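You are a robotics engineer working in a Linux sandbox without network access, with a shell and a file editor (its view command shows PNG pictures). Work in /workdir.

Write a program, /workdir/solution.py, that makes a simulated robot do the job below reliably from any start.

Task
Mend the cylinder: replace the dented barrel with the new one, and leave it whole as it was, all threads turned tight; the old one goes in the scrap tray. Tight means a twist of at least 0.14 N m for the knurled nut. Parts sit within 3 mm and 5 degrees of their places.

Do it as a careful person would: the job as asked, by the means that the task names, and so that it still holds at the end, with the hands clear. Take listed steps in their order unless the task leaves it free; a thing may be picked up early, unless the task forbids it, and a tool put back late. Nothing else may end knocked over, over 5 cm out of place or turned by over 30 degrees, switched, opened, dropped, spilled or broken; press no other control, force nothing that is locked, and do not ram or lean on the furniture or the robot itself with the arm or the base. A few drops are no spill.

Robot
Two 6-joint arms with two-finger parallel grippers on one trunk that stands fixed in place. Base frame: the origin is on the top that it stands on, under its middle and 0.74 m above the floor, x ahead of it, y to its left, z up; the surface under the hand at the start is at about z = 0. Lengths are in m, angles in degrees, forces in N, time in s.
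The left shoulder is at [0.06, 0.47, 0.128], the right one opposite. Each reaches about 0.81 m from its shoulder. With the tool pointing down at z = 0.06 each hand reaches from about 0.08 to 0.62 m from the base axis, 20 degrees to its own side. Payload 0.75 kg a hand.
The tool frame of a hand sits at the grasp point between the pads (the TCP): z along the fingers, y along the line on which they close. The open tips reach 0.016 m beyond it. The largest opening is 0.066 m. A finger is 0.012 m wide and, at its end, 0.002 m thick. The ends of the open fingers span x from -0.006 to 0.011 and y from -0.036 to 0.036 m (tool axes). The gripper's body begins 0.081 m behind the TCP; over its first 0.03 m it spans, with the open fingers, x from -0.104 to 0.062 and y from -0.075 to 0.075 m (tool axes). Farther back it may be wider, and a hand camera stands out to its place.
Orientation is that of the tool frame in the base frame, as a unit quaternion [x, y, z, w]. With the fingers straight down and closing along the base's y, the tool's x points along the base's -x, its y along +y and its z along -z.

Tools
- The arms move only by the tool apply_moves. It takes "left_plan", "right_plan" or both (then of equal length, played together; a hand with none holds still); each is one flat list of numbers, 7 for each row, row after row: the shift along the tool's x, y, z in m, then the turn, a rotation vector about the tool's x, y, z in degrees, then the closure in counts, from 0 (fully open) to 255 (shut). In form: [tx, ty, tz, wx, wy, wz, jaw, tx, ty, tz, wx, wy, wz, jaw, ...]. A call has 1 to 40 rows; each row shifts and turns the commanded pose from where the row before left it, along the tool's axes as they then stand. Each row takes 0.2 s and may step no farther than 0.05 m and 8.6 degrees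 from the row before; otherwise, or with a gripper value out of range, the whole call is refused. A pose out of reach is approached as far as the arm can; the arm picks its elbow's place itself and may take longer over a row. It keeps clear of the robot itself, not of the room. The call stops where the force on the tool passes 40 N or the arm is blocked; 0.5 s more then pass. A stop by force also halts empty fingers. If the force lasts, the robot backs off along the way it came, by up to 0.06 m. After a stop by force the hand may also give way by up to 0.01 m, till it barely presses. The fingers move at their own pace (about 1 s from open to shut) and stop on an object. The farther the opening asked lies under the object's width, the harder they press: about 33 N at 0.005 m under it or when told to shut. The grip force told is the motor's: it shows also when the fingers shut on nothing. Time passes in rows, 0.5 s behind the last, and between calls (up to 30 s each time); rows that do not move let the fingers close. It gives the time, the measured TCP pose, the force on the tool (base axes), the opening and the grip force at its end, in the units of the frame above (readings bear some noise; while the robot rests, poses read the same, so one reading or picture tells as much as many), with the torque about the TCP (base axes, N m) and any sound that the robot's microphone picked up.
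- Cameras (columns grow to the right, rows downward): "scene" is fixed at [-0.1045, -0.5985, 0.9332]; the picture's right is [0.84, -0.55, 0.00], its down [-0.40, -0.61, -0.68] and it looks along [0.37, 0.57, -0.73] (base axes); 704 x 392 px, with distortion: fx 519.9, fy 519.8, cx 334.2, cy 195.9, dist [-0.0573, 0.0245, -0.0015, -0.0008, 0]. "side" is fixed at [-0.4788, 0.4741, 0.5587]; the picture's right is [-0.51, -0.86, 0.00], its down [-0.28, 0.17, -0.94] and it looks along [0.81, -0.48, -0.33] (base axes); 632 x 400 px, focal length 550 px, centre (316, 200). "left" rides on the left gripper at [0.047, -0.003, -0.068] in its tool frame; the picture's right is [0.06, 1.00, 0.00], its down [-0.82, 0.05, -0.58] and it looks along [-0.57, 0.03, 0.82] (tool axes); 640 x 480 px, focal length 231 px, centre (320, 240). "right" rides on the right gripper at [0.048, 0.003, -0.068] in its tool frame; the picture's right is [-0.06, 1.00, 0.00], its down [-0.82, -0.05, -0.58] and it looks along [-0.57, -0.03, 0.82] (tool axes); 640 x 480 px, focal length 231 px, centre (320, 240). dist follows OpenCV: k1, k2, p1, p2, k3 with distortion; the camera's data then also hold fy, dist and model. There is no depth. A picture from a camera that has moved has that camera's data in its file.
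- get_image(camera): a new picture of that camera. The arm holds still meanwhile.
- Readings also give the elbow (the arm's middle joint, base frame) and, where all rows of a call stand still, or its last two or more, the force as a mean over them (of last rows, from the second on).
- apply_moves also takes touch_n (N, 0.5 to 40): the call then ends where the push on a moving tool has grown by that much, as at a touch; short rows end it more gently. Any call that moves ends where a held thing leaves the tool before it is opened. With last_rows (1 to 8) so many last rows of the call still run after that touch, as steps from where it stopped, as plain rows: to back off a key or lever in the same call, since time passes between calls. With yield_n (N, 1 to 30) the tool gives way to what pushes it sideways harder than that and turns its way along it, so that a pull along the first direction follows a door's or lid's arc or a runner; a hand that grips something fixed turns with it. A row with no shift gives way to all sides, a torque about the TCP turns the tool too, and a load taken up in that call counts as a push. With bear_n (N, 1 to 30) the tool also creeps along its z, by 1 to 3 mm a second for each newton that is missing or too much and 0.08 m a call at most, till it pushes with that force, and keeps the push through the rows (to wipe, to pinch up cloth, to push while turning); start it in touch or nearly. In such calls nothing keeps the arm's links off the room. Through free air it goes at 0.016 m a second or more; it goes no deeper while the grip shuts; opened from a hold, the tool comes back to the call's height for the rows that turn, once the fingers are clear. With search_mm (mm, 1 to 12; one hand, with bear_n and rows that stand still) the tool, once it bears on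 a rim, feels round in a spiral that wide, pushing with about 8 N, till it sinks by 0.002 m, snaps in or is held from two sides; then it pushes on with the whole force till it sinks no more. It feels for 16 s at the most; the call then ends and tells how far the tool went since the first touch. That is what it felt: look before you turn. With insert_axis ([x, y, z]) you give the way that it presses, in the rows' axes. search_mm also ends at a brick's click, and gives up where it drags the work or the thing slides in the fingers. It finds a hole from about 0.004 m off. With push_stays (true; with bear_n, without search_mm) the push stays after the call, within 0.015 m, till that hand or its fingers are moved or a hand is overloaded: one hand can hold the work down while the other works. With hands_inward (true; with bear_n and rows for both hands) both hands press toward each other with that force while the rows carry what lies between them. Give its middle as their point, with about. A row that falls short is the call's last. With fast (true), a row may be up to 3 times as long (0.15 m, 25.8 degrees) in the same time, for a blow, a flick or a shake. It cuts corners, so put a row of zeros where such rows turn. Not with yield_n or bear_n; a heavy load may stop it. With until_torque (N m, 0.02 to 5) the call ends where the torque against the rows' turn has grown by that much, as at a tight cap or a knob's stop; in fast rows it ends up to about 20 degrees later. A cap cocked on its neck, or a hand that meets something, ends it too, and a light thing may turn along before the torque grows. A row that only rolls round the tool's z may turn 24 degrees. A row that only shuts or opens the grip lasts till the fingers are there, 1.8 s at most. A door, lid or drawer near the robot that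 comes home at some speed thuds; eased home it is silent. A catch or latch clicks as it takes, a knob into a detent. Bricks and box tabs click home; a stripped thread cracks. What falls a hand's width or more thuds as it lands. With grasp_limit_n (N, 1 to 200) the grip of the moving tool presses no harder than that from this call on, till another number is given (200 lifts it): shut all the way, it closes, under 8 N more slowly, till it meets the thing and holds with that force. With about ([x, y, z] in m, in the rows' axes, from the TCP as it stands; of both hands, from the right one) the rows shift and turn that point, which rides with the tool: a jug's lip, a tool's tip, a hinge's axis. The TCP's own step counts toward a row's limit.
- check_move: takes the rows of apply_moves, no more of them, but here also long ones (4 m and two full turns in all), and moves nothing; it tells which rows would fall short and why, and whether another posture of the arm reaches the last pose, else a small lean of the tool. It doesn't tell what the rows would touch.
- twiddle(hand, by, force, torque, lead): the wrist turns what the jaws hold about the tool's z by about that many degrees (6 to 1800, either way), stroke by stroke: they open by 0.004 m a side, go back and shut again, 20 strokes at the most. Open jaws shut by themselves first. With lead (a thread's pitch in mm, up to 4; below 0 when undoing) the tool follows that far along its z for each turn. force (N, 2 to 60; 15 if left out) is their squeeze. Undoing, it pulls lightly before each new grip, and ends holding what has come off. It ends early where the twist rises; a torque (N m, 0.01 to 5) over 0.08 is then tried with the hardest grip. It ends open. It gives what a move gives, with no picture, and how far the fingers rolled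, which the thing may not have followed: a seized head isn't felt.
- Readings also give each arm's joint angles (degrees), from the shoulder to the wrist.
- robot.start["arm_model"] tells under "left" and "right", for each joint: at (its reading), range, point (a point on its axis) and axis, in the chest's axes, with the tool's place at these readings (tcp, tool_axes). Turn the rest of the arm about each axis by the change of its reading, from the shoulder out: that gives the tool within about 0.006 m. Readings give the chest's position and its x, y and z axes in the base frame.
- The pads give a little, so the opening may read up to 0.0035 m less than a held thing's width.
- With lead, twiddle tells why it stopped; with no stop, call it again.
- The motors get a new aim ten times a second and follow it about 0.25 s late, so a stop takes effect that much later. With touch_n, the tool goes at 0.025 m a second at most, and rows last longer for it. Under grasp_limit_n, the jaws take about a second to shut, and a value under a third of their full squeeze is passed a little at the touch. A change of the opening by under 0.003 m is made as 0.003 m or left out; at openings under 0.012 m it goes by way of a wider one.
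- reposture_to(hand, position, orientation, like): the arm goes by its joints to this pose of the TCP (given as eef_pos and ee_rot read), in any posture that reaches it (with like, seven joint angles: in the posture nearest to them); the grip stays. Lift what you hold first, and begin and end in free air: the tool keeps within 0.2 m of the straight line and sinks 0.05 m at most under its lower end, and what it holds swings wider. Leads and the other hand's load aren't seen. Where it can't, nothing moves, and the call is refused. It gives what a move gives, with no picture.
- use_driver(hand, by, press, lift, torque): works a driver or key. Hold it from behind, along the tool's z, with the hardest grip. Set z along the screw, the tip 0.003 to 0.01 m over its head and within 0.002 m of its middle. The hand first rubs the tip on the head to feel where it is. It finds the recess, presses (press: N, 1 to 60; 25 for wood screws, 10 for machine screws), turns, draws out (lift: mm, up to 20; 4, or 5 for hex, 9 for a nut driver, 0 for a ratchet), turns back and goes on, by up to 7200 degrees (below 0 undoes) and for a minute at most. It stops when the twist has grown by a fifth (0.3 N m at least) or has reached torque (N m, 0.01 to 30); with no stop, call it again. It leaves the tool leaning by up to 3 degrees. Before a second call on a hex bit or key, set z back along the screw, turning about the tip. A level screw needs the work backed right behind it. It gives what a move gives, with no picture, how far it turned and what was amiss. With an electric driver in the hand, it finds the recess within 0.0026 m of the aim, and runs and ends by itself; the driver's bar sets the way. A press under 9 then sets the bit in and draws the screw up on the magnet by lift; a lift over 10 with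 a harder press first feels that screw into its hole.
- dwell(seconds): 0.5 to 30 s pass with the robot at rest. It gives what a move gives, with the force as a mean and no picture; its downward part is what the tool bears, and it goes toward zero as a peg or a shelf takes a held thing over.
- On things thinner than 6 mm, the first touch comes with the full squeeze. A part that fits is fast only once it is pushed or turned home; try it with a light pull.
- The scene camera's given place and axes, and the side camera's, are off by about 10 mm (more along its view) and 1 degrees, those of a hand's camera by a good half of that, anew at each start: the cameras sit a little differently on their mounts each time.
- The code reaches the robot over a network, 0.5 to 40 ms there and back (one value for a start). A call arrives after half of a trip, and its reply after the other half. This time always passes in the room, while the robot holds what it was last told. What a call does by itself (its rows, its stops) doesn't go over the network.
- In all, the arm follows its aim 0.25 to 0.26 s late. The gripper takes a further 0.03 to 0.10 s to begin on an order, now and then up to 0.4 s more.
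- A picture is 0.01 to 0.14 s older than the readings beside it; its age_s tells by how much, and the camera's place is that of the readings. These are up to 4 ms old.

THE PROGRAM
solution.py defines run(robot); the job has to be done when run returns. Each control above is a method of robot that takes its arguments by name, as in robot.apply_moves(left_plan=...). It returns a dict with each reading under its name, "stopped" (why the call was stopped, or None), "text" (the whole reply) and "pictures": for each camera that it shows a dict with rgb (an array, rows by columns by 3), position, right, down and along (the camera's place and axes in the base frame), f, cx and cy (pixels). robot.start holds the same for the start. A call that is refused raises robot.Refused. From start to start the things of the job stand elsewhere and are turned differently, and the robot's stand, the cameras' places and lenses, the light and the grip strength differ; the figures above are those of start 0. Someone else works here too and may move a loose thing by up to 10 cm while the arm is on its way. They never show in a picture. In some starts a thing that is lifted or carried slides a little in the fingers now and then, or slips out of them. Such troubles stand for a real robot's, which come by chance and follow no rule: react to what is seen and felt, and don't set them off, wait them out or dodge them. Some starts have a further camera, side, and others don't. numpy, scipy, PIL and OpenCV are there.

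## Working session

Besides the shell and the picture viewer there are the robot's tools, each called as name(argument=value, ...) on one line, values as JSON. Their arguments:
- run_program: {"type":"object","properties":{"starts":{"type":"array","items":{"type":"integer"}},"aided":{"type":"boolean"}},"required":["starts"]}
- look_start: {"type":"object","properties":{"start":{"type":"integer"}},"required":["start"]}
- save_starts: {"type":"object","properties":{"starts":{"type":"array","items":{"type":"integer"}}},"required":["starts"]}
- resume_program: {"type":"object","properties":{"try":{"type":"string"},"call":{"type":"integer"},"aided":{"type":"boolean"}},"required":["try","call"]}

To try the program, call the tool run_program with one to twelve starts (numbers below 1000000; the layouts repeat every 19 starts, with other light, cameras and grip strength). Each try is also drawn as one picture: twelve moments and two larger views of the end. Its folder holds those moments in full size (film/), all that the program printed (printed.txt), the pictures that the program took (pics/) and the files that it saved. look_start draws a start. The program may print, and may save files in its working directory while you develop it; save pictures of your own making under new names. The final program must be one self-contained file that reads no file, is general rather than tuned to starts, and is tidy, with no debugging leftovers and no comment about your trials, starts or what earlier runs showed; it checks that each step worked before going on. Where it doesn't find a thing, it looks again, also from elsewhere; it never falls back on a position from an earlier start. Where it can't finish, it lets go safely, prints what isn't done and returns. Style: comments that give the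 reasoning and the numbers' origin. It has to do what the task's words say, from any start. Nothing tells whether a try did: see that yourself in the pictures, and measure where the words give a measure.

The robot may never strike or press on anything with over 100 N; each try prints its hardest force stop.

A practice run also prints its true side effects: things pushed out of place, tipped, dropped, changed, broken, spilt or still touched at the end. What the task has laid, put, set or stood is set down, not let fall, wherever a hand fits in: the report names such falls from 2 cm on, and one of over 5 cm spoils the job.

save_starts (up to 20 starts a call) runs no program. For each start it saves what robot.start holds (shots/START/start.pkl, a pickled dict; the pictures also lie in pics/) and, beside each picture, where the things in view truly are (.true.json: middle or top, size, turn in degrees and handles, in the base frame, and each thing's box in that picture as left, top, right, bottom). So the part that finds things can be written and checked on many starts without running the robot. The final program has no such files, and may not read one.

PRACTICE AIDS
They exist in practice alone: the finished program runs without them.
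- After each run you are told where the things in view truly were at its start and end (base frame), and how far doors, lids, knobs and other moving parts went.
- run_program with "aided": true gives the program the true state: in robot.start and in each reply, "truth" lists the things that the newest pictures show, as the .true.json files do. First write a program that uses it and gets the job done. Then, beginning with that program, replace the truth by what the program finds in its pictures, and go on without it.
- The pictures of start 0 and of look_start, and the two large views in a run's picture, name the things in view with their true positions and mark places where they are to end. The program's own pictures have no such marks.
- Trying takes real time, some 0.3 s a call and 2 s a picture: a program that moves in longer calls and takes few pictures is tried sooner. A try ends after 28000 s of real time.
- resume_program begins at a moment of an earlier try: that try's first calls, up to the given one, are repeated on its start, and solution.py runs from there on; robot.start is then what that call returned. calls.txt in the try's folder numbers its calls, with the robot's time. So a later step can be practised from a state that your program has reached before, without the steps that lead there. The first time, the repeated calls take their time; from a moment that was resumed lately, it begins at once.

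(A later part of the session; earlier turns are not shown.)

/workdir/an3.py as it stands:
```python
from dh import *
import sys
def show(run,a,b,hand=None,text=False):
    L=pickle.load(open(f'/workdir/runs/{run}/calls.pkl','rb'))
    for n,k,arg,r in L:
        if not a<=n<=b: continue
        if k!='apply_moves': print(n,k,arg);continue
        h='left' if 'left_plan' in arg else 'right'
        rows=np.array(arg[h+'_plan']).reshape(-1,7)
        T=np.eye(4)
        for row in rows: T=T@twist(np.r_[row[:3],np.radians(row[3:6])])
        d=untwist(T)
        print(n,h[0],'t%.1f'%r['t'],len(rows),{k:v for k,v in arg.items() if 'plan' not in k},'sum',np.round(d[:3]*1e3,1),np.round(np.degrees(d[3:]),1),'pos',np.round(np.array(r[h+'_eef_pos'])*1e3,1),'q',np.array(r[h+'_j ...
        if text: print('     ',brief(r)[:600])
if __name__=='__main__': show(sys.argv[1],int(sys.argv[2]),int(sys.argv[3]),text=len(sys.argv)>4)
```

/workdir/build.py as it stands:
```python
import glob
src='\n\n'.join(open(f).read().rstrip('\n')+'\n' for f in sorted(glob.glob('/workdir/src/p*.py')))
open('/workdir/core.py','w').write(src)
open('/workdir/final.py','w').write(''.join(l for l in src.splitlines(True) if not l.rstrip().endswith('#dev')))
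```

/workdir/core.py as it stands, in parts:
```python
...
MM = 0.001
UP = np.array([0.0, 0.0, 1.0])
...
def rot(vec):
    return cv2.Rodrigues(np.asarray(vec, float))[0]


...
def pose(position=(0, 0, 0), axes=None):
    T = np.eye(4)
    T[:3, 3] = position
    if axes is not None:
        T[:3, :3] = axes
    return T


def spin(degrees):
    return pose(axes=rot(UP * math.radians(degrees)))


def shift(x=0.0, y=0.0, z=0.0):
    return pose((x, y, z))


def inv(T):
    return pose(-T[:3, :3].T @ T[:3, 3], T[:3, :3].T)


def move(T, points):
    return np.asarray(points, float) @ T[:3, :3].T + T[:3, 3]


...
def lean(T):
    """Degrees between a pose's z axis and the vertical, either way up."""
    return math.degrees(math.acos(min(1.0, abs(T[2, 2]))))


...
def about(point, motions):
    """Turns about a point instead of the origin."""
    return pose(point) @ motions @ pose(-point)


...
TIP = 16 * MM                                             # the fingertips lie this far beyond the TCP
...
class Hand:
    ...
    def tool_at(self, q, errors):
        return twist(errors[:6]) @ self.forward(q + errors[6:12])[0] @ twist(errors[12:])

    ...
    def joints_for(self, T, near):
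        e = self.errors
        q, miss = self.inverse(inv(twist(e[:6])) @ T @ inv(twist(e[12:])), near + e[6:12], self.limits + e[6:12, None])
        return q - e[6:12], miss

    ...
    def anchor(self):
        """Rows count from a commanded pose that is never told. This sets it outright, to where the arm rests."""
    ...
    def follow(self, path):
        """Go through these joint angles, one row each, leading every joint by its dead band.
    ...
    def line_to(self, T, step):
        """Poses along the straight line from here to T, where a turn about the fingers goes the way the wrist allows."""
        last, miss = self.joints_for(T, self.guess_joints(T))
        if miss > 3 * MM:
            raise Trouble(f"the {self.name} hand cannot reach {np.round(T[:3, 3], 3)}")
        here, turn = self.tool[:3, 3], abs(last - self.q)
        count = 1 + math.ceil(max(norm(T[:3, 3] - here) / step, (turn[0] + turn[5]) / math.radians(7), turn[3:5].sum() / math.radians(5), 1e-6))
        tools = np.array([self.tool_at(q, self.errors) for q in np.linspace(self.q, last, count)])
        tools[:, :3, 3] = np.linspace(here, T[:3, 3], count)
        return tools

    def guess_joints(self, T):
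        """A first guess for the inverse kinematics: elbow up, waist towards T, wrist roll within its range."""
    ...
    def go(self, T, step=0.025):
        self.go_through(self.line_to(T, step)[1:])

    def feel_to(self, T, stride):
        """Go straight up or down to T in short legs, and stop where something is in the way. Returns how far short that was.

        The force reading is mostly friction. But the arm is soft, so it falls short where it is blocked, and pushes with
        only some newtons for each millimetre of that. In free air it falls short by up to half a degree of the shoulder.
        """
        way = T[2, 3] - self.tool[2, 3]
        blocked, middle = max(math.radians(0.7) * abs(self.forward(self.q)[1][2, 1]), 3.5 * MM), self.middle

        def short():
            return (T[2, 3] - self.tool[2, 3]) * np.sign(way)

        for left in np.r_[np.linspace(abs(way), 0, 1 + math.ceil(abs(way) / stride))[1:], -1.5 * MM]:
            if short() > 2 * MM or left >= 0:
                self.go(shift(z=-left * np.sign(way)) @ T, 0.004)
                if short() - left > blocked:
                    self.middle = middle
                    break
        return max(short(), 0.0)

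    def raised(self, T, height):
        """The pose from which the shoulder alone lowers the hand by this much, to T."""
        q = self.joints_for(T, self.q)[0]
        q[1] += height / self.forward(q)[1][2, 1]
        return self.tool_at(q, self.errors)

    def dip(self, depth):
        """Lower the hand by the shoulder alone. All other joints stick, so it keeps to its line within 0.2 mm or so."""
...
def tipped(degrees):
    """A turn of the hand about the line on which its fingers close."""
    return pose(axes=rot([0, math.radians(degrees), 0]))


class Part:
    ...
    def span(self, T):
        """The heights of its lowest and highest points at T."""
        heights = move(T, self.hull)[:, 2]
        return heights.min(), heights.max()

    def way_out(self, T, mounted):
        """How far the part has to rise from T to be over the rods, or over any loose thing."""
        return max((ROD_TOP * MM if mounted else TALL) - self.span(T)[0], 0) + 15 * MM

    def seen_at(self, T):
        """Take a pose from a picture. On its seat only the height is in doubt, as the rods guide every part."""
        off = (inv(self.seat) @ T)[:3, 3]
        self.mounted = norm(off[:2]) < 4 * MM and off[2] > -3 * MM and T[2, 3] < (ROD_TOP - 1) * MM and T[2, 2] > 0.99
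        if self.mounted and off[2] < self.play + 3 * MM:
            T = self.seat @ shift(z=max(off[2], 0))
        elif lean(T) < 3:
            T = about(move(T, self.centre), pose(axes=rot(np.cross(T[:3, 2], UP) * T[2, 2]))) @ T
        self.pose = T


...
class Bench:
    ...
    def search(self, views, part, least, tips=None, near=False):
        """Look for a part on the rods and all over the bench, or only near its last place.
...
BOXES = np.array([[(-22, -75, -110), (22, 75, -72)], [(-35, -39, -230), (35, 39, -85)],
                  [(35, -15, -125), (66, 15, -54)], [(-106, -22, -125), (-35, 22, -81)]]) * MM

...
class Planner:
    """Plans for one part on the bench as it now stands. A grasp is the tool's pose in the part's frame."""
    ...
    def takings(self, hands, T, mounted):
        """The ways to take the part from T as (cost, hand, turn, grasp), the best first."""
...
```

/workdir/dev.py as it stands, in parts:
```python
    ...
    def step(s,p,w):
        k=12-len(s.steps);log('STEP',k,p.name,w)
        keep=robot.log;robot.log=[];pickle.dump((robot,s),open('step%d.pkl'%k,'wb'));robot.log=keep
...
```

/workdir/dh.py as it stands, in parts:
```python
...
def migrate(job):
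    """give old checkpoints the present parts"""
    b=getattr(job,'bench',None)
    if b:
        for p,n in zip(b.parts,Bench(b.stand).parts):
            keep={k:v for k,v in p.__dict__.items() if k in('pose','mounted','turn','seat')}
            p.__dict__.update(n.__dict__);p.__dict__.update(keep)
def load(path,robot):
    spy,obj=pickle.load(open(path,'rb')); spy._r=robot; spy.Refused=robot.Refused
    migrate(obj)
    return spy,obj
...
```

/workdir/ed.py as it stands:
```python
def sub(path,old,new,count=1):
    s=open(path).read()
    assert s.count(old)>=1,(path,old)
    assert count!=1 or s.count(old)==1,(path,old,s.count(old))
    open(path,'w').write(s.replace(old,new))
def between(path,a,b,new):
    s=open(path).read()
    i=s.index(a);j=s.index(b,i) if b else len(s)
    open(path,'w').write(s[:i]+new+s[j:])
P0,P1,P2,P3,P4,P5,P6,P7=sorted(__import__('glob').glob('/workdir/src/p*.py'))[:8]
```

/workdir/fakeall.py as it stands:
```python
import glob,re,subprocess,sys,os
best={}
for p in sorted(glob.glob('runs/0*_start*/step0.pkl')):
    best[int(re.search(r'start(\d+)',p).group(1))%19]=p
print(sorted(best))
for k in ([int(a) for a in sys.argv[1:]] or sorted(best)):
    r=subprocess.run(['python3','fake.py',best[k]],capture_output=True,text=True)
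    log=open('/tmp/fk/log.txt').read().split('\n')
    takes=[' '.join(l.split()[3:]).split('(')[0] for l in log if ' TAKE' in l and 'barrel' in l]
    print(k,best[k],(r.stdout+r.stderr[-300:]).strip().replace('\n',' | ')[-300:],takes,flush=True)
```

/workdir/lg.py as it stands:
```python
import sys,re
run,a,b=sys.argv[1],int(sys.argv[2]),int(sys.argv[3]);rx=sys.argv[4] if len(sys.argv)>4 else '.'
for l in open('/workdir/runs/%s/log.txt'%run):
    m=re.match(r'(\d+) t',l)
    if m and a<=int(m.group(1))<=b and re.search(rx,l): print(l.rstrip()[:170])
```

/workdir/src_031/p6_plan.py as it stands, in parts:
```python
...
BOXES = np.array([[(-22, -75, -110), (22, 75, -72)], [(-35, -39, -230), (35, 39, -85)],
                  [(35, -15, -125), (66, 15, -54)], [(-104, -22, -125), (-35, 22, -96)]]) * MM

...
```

```bash
cd /workdir && python3 lg.py 033_start72 221 262; python3 an3.py 033_start72 226 240 | cut -c1-260
```

```text
221 t442   felt 1.3 4 off [-0.7 -0.7 -1.3]
223 t443    hold 0.92 [0.1 -0.1 -1.2|0.1 -0.3 -0.0] 0.0206
223 t443    locate left True 0.83 [-0.1 0.2 0.1|0.1 -0.0 0.0]
223 t443  taken 0.0206 32.9
223 t443  PUT nut 3 to one side
226 t450    hold 0.98 [0.2 0.1 -0.3|-0.1 -0.5 0.0] 0.0204
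228 t453    hold 1.00 [0.1 0.0 -0.1|-0.0 0.0 0.0] 0.0204
235 t460   felt 1.8 6 off [ 1.3 -0.4  1.8]
237 t461 SAY stopped in row 1 (left hand): the force on the tool passed its limit at 40 N (the readings are from after the stop); the commanded pose is now the measured o
237 t461  RECOVER 0.0222
239 t464  SURVEY
242 t471    locate left True 0.94 [-0.1 0.1 0.4|-0.0 -0.1 -0.1]
244 t478    locate left True 0.89 [0.0 -0.3 -0.1|0.2 -0.0 0.0]
246 t484    locate left True 0.90 [-0.2 0.2 -0.3|0.0 0.0 -0.0]
248 t488    locate left True 0.88 [0.2 -0.1 -0.5|0.0 0.0 0.0]
250 t491    locate left True 0.82 [0.2 -0.3 -0.3|0.1 -0.1 0.0]
250 t491  surveyed ['(0.275 0.226 0.0000 -55)', '(0.145 -0.241 0.0000 -91)'] (0.174 0.078 0.0000 -1) (0.005 0.006 0.0000 -1)
250 t491   search nut 3  0.83 (0.300 0.391 0.0001 -1) best raw 0.83
253 t498   search nut 3 near 0.88 (0.301 0.392 0.0002 -1) best raw 0.88
253 t498 STEP 3 nut 4 to one side
253 t498  TAKE nut 4 left turn 288 tilt 0  (0.196 0.054 0.1600 -1)
258 t509    locate left True 0.89 [-0.1 -0.0 -0.3|0.1 -0.1 0.0]
258 t509    confirm nut 4 True 0.91 [0.0 0.0 0.3|0.0 0.0 0.0] True rise 0.3
226 get_image {'camera': 'left'}
227 l t453.0 13 {} sum [-0.7 -0.1 70.8] [-0.   0.6  0. ] pos [286.  395.9  32.1] q [ 18.1  -7.7 139.9   0.1  48.7   0.3] F [1.6, -0.2, 2.2] 
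228 get_image {'camera': 'left'}
229 l t454.0 2 {} sum [-0.5 -0.9 -4.4] [-0.1 -0.1  0.1] pos [284.  396.2  32. ] q [ 18.1  -7.7 140.    0.1  49.2   0.2] F [-0.9, 0.4, -2.4] 
230 l t454.9 2 {} sum [1.7 0.9 7.9] [ 0.2 -0.   0.1] pos [283.5 395.8  27.8] q [ 18.1  -7.5 140.8   0.4  47.5  -0.2] F [1.5, -0.9, 3.2] 
231 l t455.8 2 {} sum [-0.2  0.2  3.1] [-0.2  0.  -0.1] pos [283.9 395.9  25.4] q [ 18.   -7.1 141.    0.4  46.8  -0.4] F [1.6, -1.2, 2.5] 
232 l t456.7 2 {} sum [-0.1 -0.6  3.4] [-0.   0.1  0.1] pos [283.8 395.8  21.8] q [ 18.   -6.4 141.2   0.4  46.   -0.4] F [1.2, 0.0, 2.6] 
233 l t457.6 2 {} sum [-0.1 -0.   3.3] [-0.  0. -0.] pos [284.4 396.1  18.3] q [ 18.   -5.8 141.4   0.4  45.1  -0.4] F [1.0, -1.4, 2.2] 
234 l t458.6 2 {} sum [ 0.1 -0.1  3.3] [-0.  0. -0.] pos [284.4 396.2  17.9] q [ 18.   -5.7 141.5   0.4  44.9  -0.4] F [-1.7, 2.6, 18.4] 
235 l t459.7 3 {} sum [-0.3 -0.1  2.9] [-0. -0. -0.] pos [285.3 395.4  16.8] q [ 18.1  -5.7 141.7   0.4  44.2  -0.4] F [-5.5, 2.3, 20.1] 
236 l t460.4 2 {} sum [0. 0. 0.] [0. 0. 0.] pos [284.3 392.3  16.5] q [ 18.7  -5.6 141.7   0.8  44.    0.3] F [-1.5, 2.0, -1.2] stopped in row 1 (left hand): 
237 reposture_to {'hand': 'left', 'position': [0.2878021769893254, 0.39022289572399826, 0.01829564096878472], 'like': [18.834047008724948, -5.708530066457793, 0.0, 141.32777996155923, 0.7850294670109691, 43.84972427203961, 0.5424156630466975], 'orientation': [
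238 l t462.2 2 {} sum [0. 0. 0.] [0. 0. 0.] pos [284.1 391.3  16.8] q [ 18.8  -5.6 141.7   1.   44.    0.4] F [-2.4, 1.5, 2.5] 
239 l t463.6 4 {} sum [ -3.7  -0.9 -26.5] [ 0.1 -1.2 -0.2] pos [284.5 391.1  36. ] q [ 18.8  -9.  140.3   0.9  48.5   1. ] F [-0.1, 0.7, -5.5] 
240 l t465.8 8 {} sum [   1.5   -1.5 -175.1] [-0.  -0.  -0.3] pos [284.6 391.2 208.8] q [ 18.8 -23.1 116.7   0.7  86.1   1.5] F [1.1, -0.6, -3.7] 
```

```bash
cd /workdir && for s in 57 59 60 69 72 74 75 77; do echo == $s; python3 lg.py 031_start$s 0 3000 "TAKE nut.*TIP|PUT nut.*via|touched|felt [3-9]|felt 1[0-9]" | head -14; done
```

```text
== 57
593 t1006  TAKE nut 2 left turn 0 tilt 90  (0.281 0.402 0.0151 axis -31 TIP 89)
629 t1048  PUT nut 2 onto the cylinder via
653 t1072  TAKE nut 2 left turn 0 tilt 90  (0.360 0.492 0.0101 axis 29 TIP 92)
690 t1116  PUT nut 2 onto the cylinder via
714 t1140  TAKE nut 2 left turn 0 tilt 45  (0.340 0.526 0.0100 axis 0 TIP 88)
737 t1166   felt 7.4 5 off [ 0.3 -1.8  7.4]
737 t1166 SAY the fingers touched something on their way to the nut 2; looking again
== 59
600 t1022  TAKE nut 2 left turn 0 tilt 90  (0.204 0.294 0.0150 axis -170 TIP 90)
615 t1050  PUT nut 2 onto the cylinder via
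627 t1069  TAKE nut 2 left turn 0 tilt 45  (0.205 0.187 0.0108 axis 0 TIP 90)
646 t1092  PUT nut 2 onto the cylinder via
790 t1329  TAKE nut 3 left turn 0 tilt 105  (0.237 0.299 0.0147 axis -86 TIP 89)
804 t1350  PUT nut 3 onto the cylinder via
817 t1365  TAKE nut 3 left turn 0 tilt 45  (0.334 0.205 0.0115 axis -89 TIP 90)
845 t1399  PUT nut 3 onto the cylinder via
== 60
== 69
== 72
== 74
263 t548   felt 9.9 3 off [0.9 0.6 9.9]
504 t901  TAKE nut 1 right turn 30 tilt 135  (0.156 -0.337 0.0202 axis 53 TIP 179)
513 t918   felt 13.0 3 off [ 1.6 -0.6 13. ]
513 t918 SAY the fingers touched something on their way to the nut 1; looking again
529 t956  TAKE nut 1 right turn 219 tilt 135  (0.156 -0.338 0.0201 axis 16 TIP 179)
551 t1012  TAKE nut 1 right turn 30 tilt 135  (0.156 -0.338 0.0198 axis 23 TIP 179)
560 t1030   felt 12.8 3 off [ 0.7  0.6 12.8]
560 t1030 SAY the fingers touched something on their way to the nut 1; looking again
576 t1067  TAKE nut 1 right turn 219 tilt 135  (0.156 -0.338 0.0199 axis 36 TIP 179)
603 t1127  TAKE nut 1 right turn 30 tilt 135  (0.156 -0.338 0.0199 axis 17 TIP 179)
612 t1145   felt 13.2 3 off [-1.7  0.6 13.2]
612 t1145 SAY the fingers touched something on their way to the nut 1; looking again
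628 t1182  TAKE nut 1 right turn 219 tilt 135  (0.156 -0.338 0.0202 axis 46 TIP 179)
650 t1238  TAKE nut 1 right turn 30 tilt 135  (0.156 -0.337 0.0199 axis 35 TIP 179)
== 75
== 77
470 t855  TAKE nut 1 left turn 180 tilt 120  (0.263 0.410 0.0126 axis -136 TIP 91)
483 t877  PUT nut 1 onto the cylinder via
497 t897  TAKE nut 1 left turn 180 tilt 45  (0.378 0.420 0.0109 axis 60 TIP 89)
511 t918  PUT nut 1 onto the cylinder via
659 t1157  TAKE nut 2 left turn 0 tilt 90  (0.270 0.400 0.0132 axis 49 TIP 90)
695 t1206  PUT nut 2 onto the cylinder via
720 t1232  TAKE nut 2 left turn 0 tilt 45  (0.386 0.426 0.0112 axis 0 TIP 88)
748 t1264  PUT nut 2 onto the cylinder via
1034 t1749  TAKE nut 4 left turn 180 tilt 90  (0.121 0.244 0.0107 axis -177 TIP 89)
1047 t1772  PUT nut 4 onto the cylinder via
1060 t1788  TAKE nut 4 left turn 180 tilt 45  (0.101 0.242 0.0112 axis 30 TIP 90)
1075 t1808  PUT nut 4 onto the cylinder via
```

```bash
cd /workdir && cat > an5.py <<'EOF'
from dh import *
import glob,re
for run in sys.argv[1:]:
    d='runs/'+run
    f=sorted(glob.glob(d+'/step*.pkl'),key=lambda p:int(re.search(r'step(\d+)',p).group(1)))[-1]
    spy,job=pickle.load(open(f,'rb'));H={h.name:h for h in job.hands}
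    for n,k,arg,r in pickle.load(open(d+'/calls.pkl','rb')):
        if k!='apply_moves': continue
        h=H['left' if 'left_plan' in arg else 'right']
        q=np.radians(np.array(r[h.name+'_joint angles'])[h.live]);T=h.tool_at(q,np.r_[h.errors[:12],np.zeros(6)])
        tilt=math.degrees(math.asin(T[2,0]))
        if abs(tilt)>38 and T[2,3]<0.03:
            p=move(T,np.array([[-104,0,-81],[-104,0,-96],[66,0,-54]])*MM)
            print(run,n,'tilt %.1f side %.1f'%(tilt,math.degrees(math.asin(T[2,1]))),'tcp',np.round(T[:3,3]*1e3,1),'corner z',np.round(p[:,2]*1e3,1),np.round(p[0,:2]*1e3),'F',r[h.name+'_force'],'jaw',int(arg[h.name+'_plan'][-1]))
EOF
python3 an5.py 031_start57 031_start59 031_start77 031_start74| awk '{k=$1" "int($2/12)} {print}' | cut -c1-190 | awk 'NR%1==0' | grep -v "tilt -" | head -70
```

```text
031_start57 734 tilt 50.9 side -0.1 tcp [357.4 524.8  27.2] corner z [ -2.4   7.1 112.5] [486. 526.] F [-2.4, -0.4, 1.3] jaw 128
031_start57 735 tilt 50.9 side -0.1 tcp [357.7 524.5  21.4] corner z [ -8.1   1.3 106.7] [486. 526.] F [-2.2, 0.4, 2.4] jaw 128
031_start57 736 tilt 50.9 side -0.0 tcp [357.8 524.6  19.8] corner z [ -9.8  -0.3 105.1] [486. 526.] F [-12.9, -1.8, 11.8] jaw 128
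031_start57 737 tilt 50.7 side -0.0 tcp [358.5 524.7  19.7] corner z [ -9.4   0.1 104.9] [487. 526.] F [-14.2, -1.7, 22.0] jaw 128
031_start57 738 tilt 50.7 side -0.0 tcp [358.5 524.7  19.7] corner z [ -9.4   0.1 104.9] [487. 526.] F [-13.6, -1.6, 21.7] jaw 128
031_start59 637 tilt 45.6 side -0.4 tcp [224.6 186.7  26.7] corner z [  9.   19.4 111.6] [355. 186.] F [1.0, -0.9, 2.3] jaw 128
031_start59 638 tilt 45.7 side -0.2 tcp [222.8 186.1  20.8] corner z [  2.9  13.3 105.8] [353. 185.] F [-2.3, 2.0, 0.7] jaw 128
031_start59 639 tilt 45.2 side -0.6 tcp [226.  184.8  16.9] corner z [  0.2  10.8 101.7] [357. 184.] F [-3.2, 3.0, 1.7] jaw 128
031_start59 640 tilt 45.7 side -0.0 tcp [223.6 186.9  16. ] corner z [ -1.7   8.8 101. ] [354. 186.] F [1.3, -1.7, -0.6] jaw 128
031_start59 641 tilt 45.6 side -0.3 tcp [224.3 187.   15.7] corner z [ -2.1   8.4 100.6] [355. 187.] F [0.1, 0.1, -1.4] jaw 128
031_start59 642 tilt 45.9 side -0.4 tcp [223.4 187.   16.7] corner z [ -1.6   8.8 101.7] [354. 186.] F [0.1, 0.7, -0.5] jaw 128
031_start59 643 tilt 45.7 side -0.5 tcp [224.1 186.5  16.1] corner z [ -1.7   8.8 101. ] [355. 186.] F [-1.2, 0.6, -0.8] jaw 128
031_start59 644 tilt 45.7 side -0.5 tcp [224.1 186.5  16.1] corner z [ -1.7   8.8 101. ] [355. 186.] F [-1.4, 1.0, -0.5] jaw 255
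031_start59 827 tilt 49.0 side 0.1 tcp [335.8 186.1  26.6] corner z [  1.3  11.1 111.8] [339.  57.] F [2.7, -2.1, 2.7] jaw 128
031_start59 828 tilt 48.9 side 0.2 tcp [336.6 186.6  21.7] corner z [ -3.4   6.5 106.9] [339.  57.] F [2.2, -1.0, 4.3] jaw 128
031_start59 829 tilt 49.3 side -0.1 tcp [336.  187.8  16.3] corner z [ -9.7   0.1 101.6] [338.  59.] F [-1.6, 7.0, 9.9] jaw 128
031_start59 830 tilt 49.3 side -0.1 tcp [337.  187.4  15.5] corner z [-10.6  -0.8 100.7] [339.  58.] F [-4.8, 12.8, 10.7] jaw 128
031_start59 831 tilt 49.0 side 0.2 tcp [337.4 187.2  15. ] corner z [-10.2  -0.4 100.2] [339.  58.] F [3.3, -2.2, 13.2] jaw 128
031_start59 832 tilt 48.8 side 0.2 tcp [337.3 186.9  14.6] corner z [-10.3  -0.4  99.9] [339.  57.] F [3.1, -2.4, 11.3] jaw 128
031_start59 833 tilt 48.7 side 0.3 tcp [336.9 187.   14.3] corner z [-10.4  -0.4  99.5] [339.  58.] F [4.6, -5.4, 11.5] jaw 128
031_start59 834 tilt 48.9 side 0.2 tcp [336.7 187.   15.4] corner z [ -9.8   0.1 100.7] [339.  58.] F [-4.6, 6.2, 8.9] jaw 128
031_start59 835 tilt 48.9 side 0.2 tcp [336.5 187.4  14.5] corner z [-10.7  -0.9  99.7] [339.  58.] F [2.8, -3.6, 14.5] jaw 128
031_start59 836 tilt 49.1 side 0.1 tcp [336.5 187.2  15.4] corner z [-10.2  -0.4 100.7] [339.  58.] F [-5.9, 8.9, 11.0] jaw 128
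031_start59 837 tilt 48.6 side 0.4 tcp [336.9 187.1  14.5] corner z [-9.9 -0.  99.7] [339.  58.] F [2.4, -3.8, 14.5] jaw 128
031_start59 838 tilt 49.0 side 0.2 tcp [336.5 187.2  15.7] corner z [ -9.8   0.1 100.9] [339.  58.] F [-4.2, 6.8, 11.1] jaw 128
031_start59 839 tilt 48.9 side 0.2 tcp [336.6 187.2  15. ] corner z [-10.3  -0.4 100.2] [339.  58.] F [2.1, -4.1, 15.9] jaw 128
031_start59 840 tilt 48.6 side 0.5 tcp [336.9 187.1  14.5] corner z [-9.9 -0.  99.7] [340.  58.] F [3.8, -5.5, 14.5] jaw 128
031_start59 841 tilt 49.1 side 0.1 tcp [336.5 187.2  15.4] corner z [-10.2  -0.4 100.7] [339.  58.] F [-4.3, 7.0, 11.7] jaw 128
031_start59 842 tilt 48.7 side 0.4 tcp [336.6 187.5  14.3] corner z [-10.4  -0.4  99.5] [339.  58.] F [4.0, -6.2, 15.8] jaw 128
031_start59 843 tilt 48.7 side 0.4 tcp [336.6 187.5  14.3] corner z [-10.4  -0.4  99.5] [339.  58.] F [3.0, -4.7, 14.9] jaw 255
031_start77 516 tilt 45.3 side -0.1 tcp [393.7 429.1  26.5] corner z [  9.6  20.2 111.4] [523. 410.] F [-8.1, 0.7, 1.4] jaw 255
031_start77 517 tilt 45.2 side -0.2 tcp [394.2 429.4  23.7] corner z [  7.1  17.6 108.5] [523. 410.] F [1.8, 1.2, 1.7] jaw 255
031_start77 518 tilt 44.9 side -0.1 tcp [394.3 428.2  20.3] corner z [  4.4  15.  105.2] [524. 408.] F [0.4, 0.0, 1.0] jaw 255
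031_start77 519 tilt 45.1 side -0.1 tcp [393.9 429.2  17. ] corner z [  0.6  11.2 101.8] [523. 410.] F [1.9, 0.5, 2.1] jaw 255
031_start77 520 tilt 45.2 side 0.1 tcp [393.5 429.6  15.1] corner z [-1.5  9.  99.9] [523. 410.] F [2.9, 0.3, 8.5] jaw 255
031_start77 521 tilt 44.8 side 0.1 tcp [394.4 428.5  14.1] corner z [-1.6  9.  98.9] [524. 410.] F [-0.2, -1.0, 1.7] jaw 128
031_start77 731 tilt 44.6 side -0.2 tcp [404.3 425.5  27.3] corner z [ 12.   22.7 112.1] [535. 426.] F [-6.6, 0.0, 1.8] jaw 128
031_start77 732 tilt 44.1 side -0.2 tcp [405.8 425.4  22.6] corner z [  8.4  19.2 107.3] [537. 426.] F [-0.8, 0.6, 2.4] jaw 128
031_start77 733 tilt 44.6 side -0.2 tcp [405.1 425.5  16. ] corner z [  0.7  11.3 100.8] [536. 426.] F [-0.1, -0.8, 1.8] jaw 128
031_start77 734 tilt 44.7 side -0.2 tcp [404.9 425.5  16.2] corner z [  0.7  11.3 101. ] [536. 426.] F [-0.2, 0.8, -0.6] jaw 128
031_start77 735 tilt 44.8 side -0.5 tcp [404.7 425.2  16.5] corner z [  0.7  11.4 101.4] [536. 426.] F [0.4, 0.3, 0.1] jaw 128
031_start77 736 tilt 44.5 side -0.6 tcp [405.4 425.4  15.8] corner z [  0.7  11.4 100.6] [536. 425.] F [2.2, 0.3, 0.5] jaw 128
031_start77 737 tilt 44.6 side -0.3 tcp [405.  424.2  16. ] corner z [  0.7  11.3 100.8] [536. 425.] F [1.3, 0.7, -0.4] jaw 128
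031_start77 738 tilt 44.7 side -0.2 tcp [404.5 424.6  15.8] corner z [  0.2  10.9 100.6] [535. 425.] F [0.6, -0.2, 0.1] jaw 128
031_start77 739 tilt 44.7 side -0.5 tcp [404.7 425.4  15.9] corner z [  0.3  10.9 100.7] [536. 427.] F [3.5, -0.6, 0.0] jaw 128
031_start77 740 tilt 44.8 side -0.2 tcp [404.4 425.9  16. ] corner z [  0.3  10.9 100.9] [535. 427.] F [1.9, -0.3, -0.2] jaw 128
031_start77 741 tilt 44.8 side -0.5 tcp [404.5 426.1  16.1] corner z [  0.3  10.9 100.9] [535. 427.] F [0.4, -0.6, -0.3] jaw 128
031_start77 742 tilt 45.0 side -0.5 tcp [404.  425.9  16.6] corner z [  0.3  10.9 101.4] [535. 427.] F [-4.5, 0.4, -1.4] jaw 128
031_start77 743 tilt 44.9 side -0.3 tcp [404.1 425.6  16.3] corner z [  0.3  10.9 101.1] [535. 425.] F [-4.5, 1.2, 0.7] jaw 128
031_start77 744 tilt 44.5 side -0.5 tcp [405.1 425.4  15.3] corner z [  0.2  10.9 100.1] [536. 426.] F [5.2, -0.5, 0.5] jaw 128
031_start77 745 tilt 44.4 side -0.4 tcp [405.4 425.4  15.1] corner z [ 0.2 10.9 99.8] [536. 426.] F [4.0, 0.5, 0.7] jaw 128
031_start77 746 tilt 44.6 side -0.3 tcp [404.5 424.9  15.1] corner z [-0.2 10.5 99.9] [535. 425.] F [1.8, -0.3, 0.2] jaw 255
031_start77 1082 tilt 43.5 side -0.1 tcp [118.6 252.1  28.9] corner z [ 16.1  27.  113.5] [245. 287.] F [1.2, -1.5, 1.9] jaw 255
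031_start77 1083 tilt 43.5 side 0.3 tcp [118.9 252.6  25.5] corner z [ 12.6  23.5 110.2] [245. 288.] F [-3.4, 2.6, 0.8] jaw 255
031_start77 1084 tilt 43.4 side 0.2 tcp [118.7 252.6  22.9] corner z [ 10.3  21.1 107.5] [245. 288.] F [1.3, -1.3, 3.4] jaw 255
031_start77 1085 tilt 43.5 side 0.1 tcp [119.9 252.1  20.7] corner z [  7.8  18.7 105.3] [246. 287.] F [-3.1, 3.0, 1.9] jaw 255
031_start77 1086 tilt 43.3 side 0.0 tcp [120.1 251.5  17. ] corner z [  4.5  15.4 101.5] [246. 288.] F [2.9, -1.4, 1.8] jaw 255
031_start77 1087 tilt 43.4 side -0.3 tcp [119.3 251.4  16. ] corner z [  3.5  14.4 100.6] [246. 286.] F [2.1, 0.0, 9.3] jaw 255
031_start77 1088 tilt 43.4 side -0.1 tcp [118.9 252.1  14.4] corner z [ 1.8 12.7 99. ] [245. 287.] F [1.5, -0.9, 2.2] jaw 128
031_start74 513 tilt 45.1 side 0.1 tcp [ 165.1 -343.7   28.1] corner z [ 11.6  22.2 113. ] [ 278. -411.] F [1.0, -0.6, 3.5] jaw 128
031_start74 514 tilt 45.0 side 0.2 tcp [ 165.4 -343.7   27.9] corner z [ 11.6  22.2 112.7] [ 278. -411.] F [2.3, -0.5, 2.6] jaw 128
031_start74 560 tilt 45.0 side 0.1 tcp [ 164.6 -342.4   28.2] corner z [ 12.   22.6 113.1] [ 277. -409.] F [1.0, -0.4, 2.5] jaw 128
031_start74 561 tilt 45.0 side -0.0 tcp [ 163.9 -342.5   28.1] corner z [ 11.7  22.3 113. ] [ 276. -409.] F [1.1, 0.3, 2.7] jaw 128
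031_start74 612 tilt 45.3 side -0.3 tcp [ 162.2 -342.3   28.5] corner z [ 11.5  22.1 113.4] [ 275. -409.] F [-0.4, 0.1, 1.7] jaw 128
031_start74 613 tilt 45.3 side -0.3 tcp [ 162.3 -342.4   28. ] corner z [ 11.1  21.7 112.9] [ 275. -409.] F [-1.1, -0.2, 2.4] jaw 128
031_start74 658 tilt 45.2 side -0.1 tcp [ 164.  -343.3   29.9] corner z [ 13.2  23.7 114.7] [ 277. -409.] F [1.1, 0.6, 3.0] jaw 128
031_start74 659 tilt 45.3 side -0.2 tcp [ 163.5 -343.3   28.3] corner z [ 11.3  21.8 113.2] [ 276. -409.] F [-0.2, -0.5, 2.3] jaw 128
```

```bash
cd /workdir && python3 - <<'EOF'
from ed import *
sub(P6,"[(-106, -22, -125), (-35, 22, -81)]","[(-104, -22, -125), (-35, 22, -96)]")
sub(P5,'''        elif lean(T) < 3:
            T = about(move(T, self.centre), pose(axes=rot(np.cross(T[:3, 2], UP) * T[2, 2]))) @ T
''','''        elif not 3 < lean(T) < 82:
            # Nearly upright or nearly level, it is rather the fit that leans than the part.
            rest = T[:3, 2] * (UP if lean(T) < 45 else 1 - UP)
            T = about(move(T, self.centre), pose(axes=rot(np.cross(T[:3, 2], rest)))) @ T
''')
between(P3,"        for left in np.r_[np.linspace(abs(way)","    def raised(",'''        for left in np.r_[np.linspace(abs(way), 0, 1 + math.ceil(abs(way) / stride))[1:], -1.5 * MM]:
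            if short() > 2 * MM or left >= 0:
                self.go(shift(z=-left * np.sign(way)) @ T, 0.004)
                if short() - left > blocked:
                    break
                if short() - left < 1.2 * MM:
                    middle = self.middle
        way_left = max(short(), 0.0)
        if way_left > 1.2 * MM:
            # Take the push off, or the arm would spring forward as the fingers open.
            self.middle = middle
            self.follow([self.q])
        return way_left

''')
EOF
python3 build.py; python3 lg.py 033_start70 270 460 "TAKE|PUT|search|SAY|confirm|felt|DROP|hold" ; python3 lg.py 033_start75 300 345 "TAKE|PUT|search|SAY|confirm|felt|DROP|hold"; cat mkcp.py; cat t15.py
```

```text
271 t540    confirm dented barrel True 0.90 [0.0 0.0 0.2|0.0 0.0 0.0] True rise 0.2
273 t542    confirm dented barrel True 0.78 [0.0 0.0 -0.1|0.0 0.0 0.0] True rise 0.1
279 t550   felt 0.2 6 off [-0.3  0.2  0.2]
284 t555   felt 0.0 4 off [-0.1 -0.5  0.4]
286 t558 SAY stopped in row 8 (left hand): the held thing left the tool; the commanded pose is now the measured one; looking again
298 t587   search dented barrel  0.80 (0.247 0.088 0.0705 -2) best raw 0.80
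301 t595   search dented barrel near 0.81 (0.248 0.088 0.0702 -2) best raw 0.81
301 t595  TAKE dented barrel left turn 270 tilt 35  (0.248 0.087 0.0702 -2)
304 t601    confirm dented barrel True 0.87 [0.0 0.0 -0.2|0.0 0.0 0.0] True rise 0.0
306 t603    confirm dented barrel True 0.77 [0.0 0.0 0.0|0.0 0.0 0.0] True rise 0.1
312 t610   felt 0.1 6 off [ 1.4 -0.2  0.1]
320 t619   felt 0.0 4 off [-0.2 -0.2  0.3]
322 t623    hold 0.81 [0.5 0.2 -0.6|0.2 -0.3 -0.2] 0.0522
322 t623  PUT dented barrel into the scrap tray
325 t629    hold 0.71 [-0.0 0.0 0.1|0.1 -0.0 -0.1] 0.0522
327 t632    hold 0.69 [0.2 0.1 -0.3|-0.1 -0.1 0.0] 0.0522
334 t639   felt 2.0 7 off [-0.1 -1.4  2. ]
337 t642    confirm dented barrel True 0.68 [-0.1 -0.1 0.1|0.0 0.0 -0.0] False (0.141 -0.115 0.0046 -25)
337 t642  TAKE new barrel left turn 240 tilt 15  (0.110 0.183 0.0007 -2)
341 t648    confirm new barrel True 0.77 [-5.9 2.8 -1.1|0.0 -0.0 0.0] False (0.105 0.186 -0.0004 -2)
343 t650    confirm new barrel True 0.76 [0.3 0.0 0.3|-0.0 0.0 0.0] False (0.105 0.186 -0.0001 -2)
349 t657   felt 0.0 6 off [ 0.6 -1.5 -0. ]
353 t663  DROP new barrel (0.104 0.189 0.0876 -122)
357 t667 SAY the new barrel has slipped out of the fingers; looking again
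370 t696   search new barrel  0.81 (0.165 0.102 0.0228 axis 126 TIP 89) best raw 0.81
374 t718   search new barrel near 0.70 (0.163 0.104 0.0246 axis 124 TIP 90) best raw 0.70
374 t718  TAKE new barrel left turn 27 tilt 75  (0.163 0.104 0.0246 axis 124 TIP 90)
375 t723 SAY the left hand cannot reach [0.144 0.139 0.12 ]; looking again
388 t755   search new barrel  0.71 (0.165 0.102 0.0238 axis 125 TIP 89) best raw 0.79
392 t773   search new barrel near 0.79 (0.163 0.103 0.0260 axis 124 TIP 89) best raw 0.79
392 t773  TAKE new barrel left turn 30 tilt 75  (0.163 0.103 0.0260 axis 124 TIP 89)
393 t779 SAY the left hand cannot reach [0.145 0.139 0.119]; looking again
406 t806   search new barrel  0.66 (0.165 0.102 0.0228 axis 126 TIP 89) best raw 0.82
410 t828   search new barrel near 0.70 (0.163 0.104 0.0245 axis 124 TIP 90) best raw 0.70
410 t828  TAKE new barrel left turn 27 tilt 75  (0.163 0.104 0.0245 axis 124 TIP 90)
411 t834 SAY the left hand cannot reach [0.144 0.139 0.119]; looking again
424 t866   search new barrel  0.72 (0.460 0.277 0.0253 axis 89 TIP 90) best raw 0.79
424 t866 SAY no hand reaches the new barrel; looking again
435 t902   search new barrel  0.64 (0.458 0.277 0.0236 axis 89 TIP 90) best raw 0.79
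435 t902 SAY no hand reaches the new barrel; looking again
446 t936   search new barrel  0.74 (0.449 -0.004 0.0250 axis 79 TIP 91) best raw 0.82
446 t936 SAY no hand reaches the new barrel; looking again
457 t971   search new barrel  0.57 (0.457 0.277 0.0244 axis 89 TIP 90) best raw 0.76
457 t971 SAY no hand reaches the new barrel; looking again
301 t583    hold 0.70 [0.1 0.0 -0.6|-0.0 -0.5 0.0] 0.0523
303 t586    hold 0.66 [-0.0 0.0 0.1|-0.1 -0.0 0.0] 0.0523
309 t591   felt 1.8 6 off [-0.  -0.4  1.8]
312 t595    confirm dented barrel True 0.72 [0.3 -0.0 0.1|0.0 -0.0 -0.0] False (0.146 -0.124 0.0044 -32)
312 t595  TAKE new barrel left turn 237 tilt 0  (0.173 0.066 -0.0019 -3)
316 t604    confirm new barrel True 0.79 [-9.7 4.7 1.0|0.0 -0.0 0.0] False (0.163 0.071 -0.0009 -3)
318 t606    confirm new barrel True 0.74 [-0.1 -0.1 0.9|-0.0 0.0 0.0] False (0.163 0.071 -0.0000 -3)
324 t612   felt 0.0 6 off [0.2 0.5 0. ]
327 t617 SAY stopped in row 7 (left hand): the held thing left the tool; the commanded pose is now the measured one; looking again
340 t646   search new barrel  0.80 (0.177 0.086 0.0239 axis 83 TIP 90) best raw 0.80
340 t646 SAY no hand reaches the new barrel; looking again
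"""mkcp.py RUN : replay with the present core up to the first recover and save the job there"""
from replay import *
run=sys.argv[1];r=Replay(run);os.makedirs('/tmp/rp/'+run,exist_ok=True);os.chdir('/tmp/rp/'+run)
robot=Spy(r);job=Job(robot);dev.setup(robot)
def stop(s):
    robot.log=[];pickle.dump((robot,job),open(f'/workdir/runs/{run}/trouble.pkl','wb'));print('saved at call',robot.n);os._exit(0)
Job.recover=stop
job.mend()
"""how many lying poses round the barrel's first place can be taken"""
from lk import *
import time
def test(run,N=40,idx=1,tip=90,rad=.1):
    spy,job=pickle.load(open(f'runs/{run}/step6.pkl','rb'));migrate(job);b=job.bench;p=b.parts[idx];home=p.middle.copy()
    rng=np.random.default_rng(1);sky=b.skyline(without=p);out=[];n=0
    while n<N:
        a=rng.uniform(0,6.28);c=home[:2]+rad*math.sqrt(rng.uniform())*np.array([math.cos(a),math.sin(a)])
        T=shift(*c)@spin(rng.uniform(0,360))@tipped(tip)@pose(-p.centre);T=shift(z=-p.span(T)[0])@T
        pts=move(T,np.r_[p.hull,p.hull*[1,1,0]+p.centre])
        if (pts[:,2]<sky[cell_of(pts)]-.001).any(): continue
        n+=1;p.pose=T;p.mounted=False
        ways=Planner(b,p).takings(job.hands,T,False);out.append((c-b.origin[:2,3],math.degrees(math.atan2(T[1,2],T[0,2])),ways[0][0] if ways else None))
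    bad=[o for o in out if o[2] is None]
    print(run,len(bad),'of',N,' '.join('(%d %d %d)'%(*(o[0]*1e3),o[1]%180) for o in bad[:7]))
if __name__=='__main__':
    for s in (41,44,45,51,52,56,50,38): test('028_start%d'%s)
```

```bash
cd /workdir && cat > t16.py <<'EOF'
from dh import *
def lying(p,x,y,axis):
    T=shift(x,y)@spin(axis)@tipped(90);return shift(z=-p.span(T)[0])@T
for run,x,y,ax in (('033_start70',.163,.104,124),('033_start75',.177,.086,83)):
    spy,job=pickle.load(open(f'runs/{run}/step6.pkl','rb'));migrate(job);b=job.bench;p=b.new
    p.pose=lying(p,x,y,ax);p.mounted=False
    print(run,'middle',p.middle,'in stand',move(inv(b.stand),p.middle))
    ways=Planner(b,p).takings(job.hands,p.pose,False)
    for cost,h,turn,g in ways[:6]:
        tool=p.pose@spin(turn)@g.pose;over=p.span(p.pose)[1]-tool[2,3]+TIP+7*MM;height=max(p.way_out(p.pose,False),over)
        out=[]
        for z in (0,height):
            T=shift(z=z)@tool;q,m=h.joints_for(T,h.guess_joints(T));out.append((np.round(np.degrees(q)),round(m*1e3,1)))
        print(' %.1f'%cost,h.name,turn,round(g.tilt),out)
print(np.degrees(h.limits).T)
EOF
python3 t16.py
```

```text
033_start70 middle [0.1434 0.133  0.026 ] in stand [-0.106   0.0416  0.026 ]
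 7.9 left 27 75 [(array([  72.,    2.,  132.,   22.,   30., -175.]), 5.7), (array([  69.,   -9.,  125.,   23.,   46., -175.]), 3.3)]
 11.9 left 180 105 [(array([ 74.,  20., 101.,   6.,  75.,  15.]), 0.0), (array([74., 14., 94.,  5., 89., 16.]), 0.0)]
 14.2 left 180 105 [(array([ 75.,  21., 102.,   6.,  73.,  15.]), 0.0), (array([75., 14., 95.,  5., 87., 16.]), 0.0)]
033_start75 middle [0.1813 0.1207 0.026 ] in stand [-0.0657  0.0072  0.026 ]
[[-175.  -104.     2.  -175.  -105.  -175. ]
 [  76.5   70.   178.   175.   126.   175. ]]
```

```bash
cd /workdir && python3 - <<'EOF'
from ed import *
sub(P3,'''        last, miss = self.joints_for(T, self.guess_joints(T))
        if miss > 3 * MM:
''','''        # Near half a turn of the wrist, the guess may lie at the wrong end of its range.
        for sign in (1, -1):
            last, miss = self.joints_for(T, self.guess_joints(T) * [1, 1, 1, 1, 1, sign])
            if miss < 3 * MM:
                break
        else:
''')
EOF
python3 build.py; cat > t17.py <<'EOF'
from dh import *
def lying(p,b,x,y,axis):
    T=b.stand@shift(x,y)@spin(axis)@tipped(90)@pose(-p.centre);return shift(z=-p.span(T)[0])@T
for run in ('033_start75','033_start64'):
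  spy,job=pickle.load(open(f'runs/{run}/step6.pkl','rb'));migrate(job);b=job.bench;p=b.new
  for sx in (-1,1):
    for ax in (90,75,60,45,0):
        out=[]
        for d in (69,72,75,80,85,90,95,100,110):
            p.pose=lying(p,b,sx*d*MM,0.007,ax);p.mounted=False
            pts=move(inv(b.stand)@p.pose,p.hull)
            if (abs(pts[:,0])<.04).any(): out.append('  x ');continue
            ways=Planner(b,p).takings(job.hands,p.pose,False)
            out.append('%4.0f'%ways[0][0] if ways else '  - ')
        print(run,sx,ax,' '.join(out))
EOF
python3 t17.py
```

```text
033_start75 -1 90   -    -    -    19   18   16   12    9    6
033_start75 -1 75   x    x    -    -    -    -    -    13    8
033_start75 -1 60   x    x    x    -    -    -    17   13    7
033_start75 -1 45   x    x    x    x    11   10    7    6    4
033_start75 -1 0   x    x    x     9    8    8    8    7    6
033_start75 1 90   -    -    14   10    6    5    5    4    3
033_start75 1 75   x    x    12    9    7    5    4    3    3
033_start75 1 60   x    x    x     7    5    4    3    3    2
033_start75 1 45   x    x    x    x     4    4    3    3    1
033_start75 1 0   x    x    x     5    4    4    5    4    3
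033_start64 -1 90   -    -    -    -    -    17   13   10    9
033_start64 -1 75   x    x    -    -    -    -    16   12   11
033_start64 -1 60   x    x    x    -    -    -    -    16   13
033_start64 -1 45   x    x    x    x    22   15   13   13   11
033_start64 -1 0   x    x    x    10    9    9   18   19   18
033_start64 1 90   -    16   15   11    7    7    6    5    3
033_start64 1 75   x    x    13   10    7    6    5    4    3
033_start64 1 60   x    x    x     8    6    5    4    4    3
033_start64 1 45   x    x    x    x     5    4    4    3    2
033_start64 1 0   x    x     6    6    5    4    4    3    3
```

```bash
cd /workdir
cat > solution.py <<'EOF'
import sys; sys.path.insert(0,'/workdir')
import dev
def run(robot): dev.go(robot)
EOF
python3 fakeall.py 3 15 | cut -c1-200
```

```text
[0, 1, 2, 3, 4, 5, 6, 7, 8, 9, 10, 11, 12, 13, 14, 15, 16, 17, 18]
3 runs/033_start60/step0.pkl done 531 962.3000000000607 ['dented barrel left turn 270 tilt 35 ', 'new barrel left turn 213 tilt 6 WALL ', 'new barrel left turn 216 tilt 0 ']
15 runs/033_start72/step0.pkl done 498 915.8000000000532 ['dented barrel left turn 270 tilt 0 ', 'new barrel left turn 297 tilt 6 ']
```

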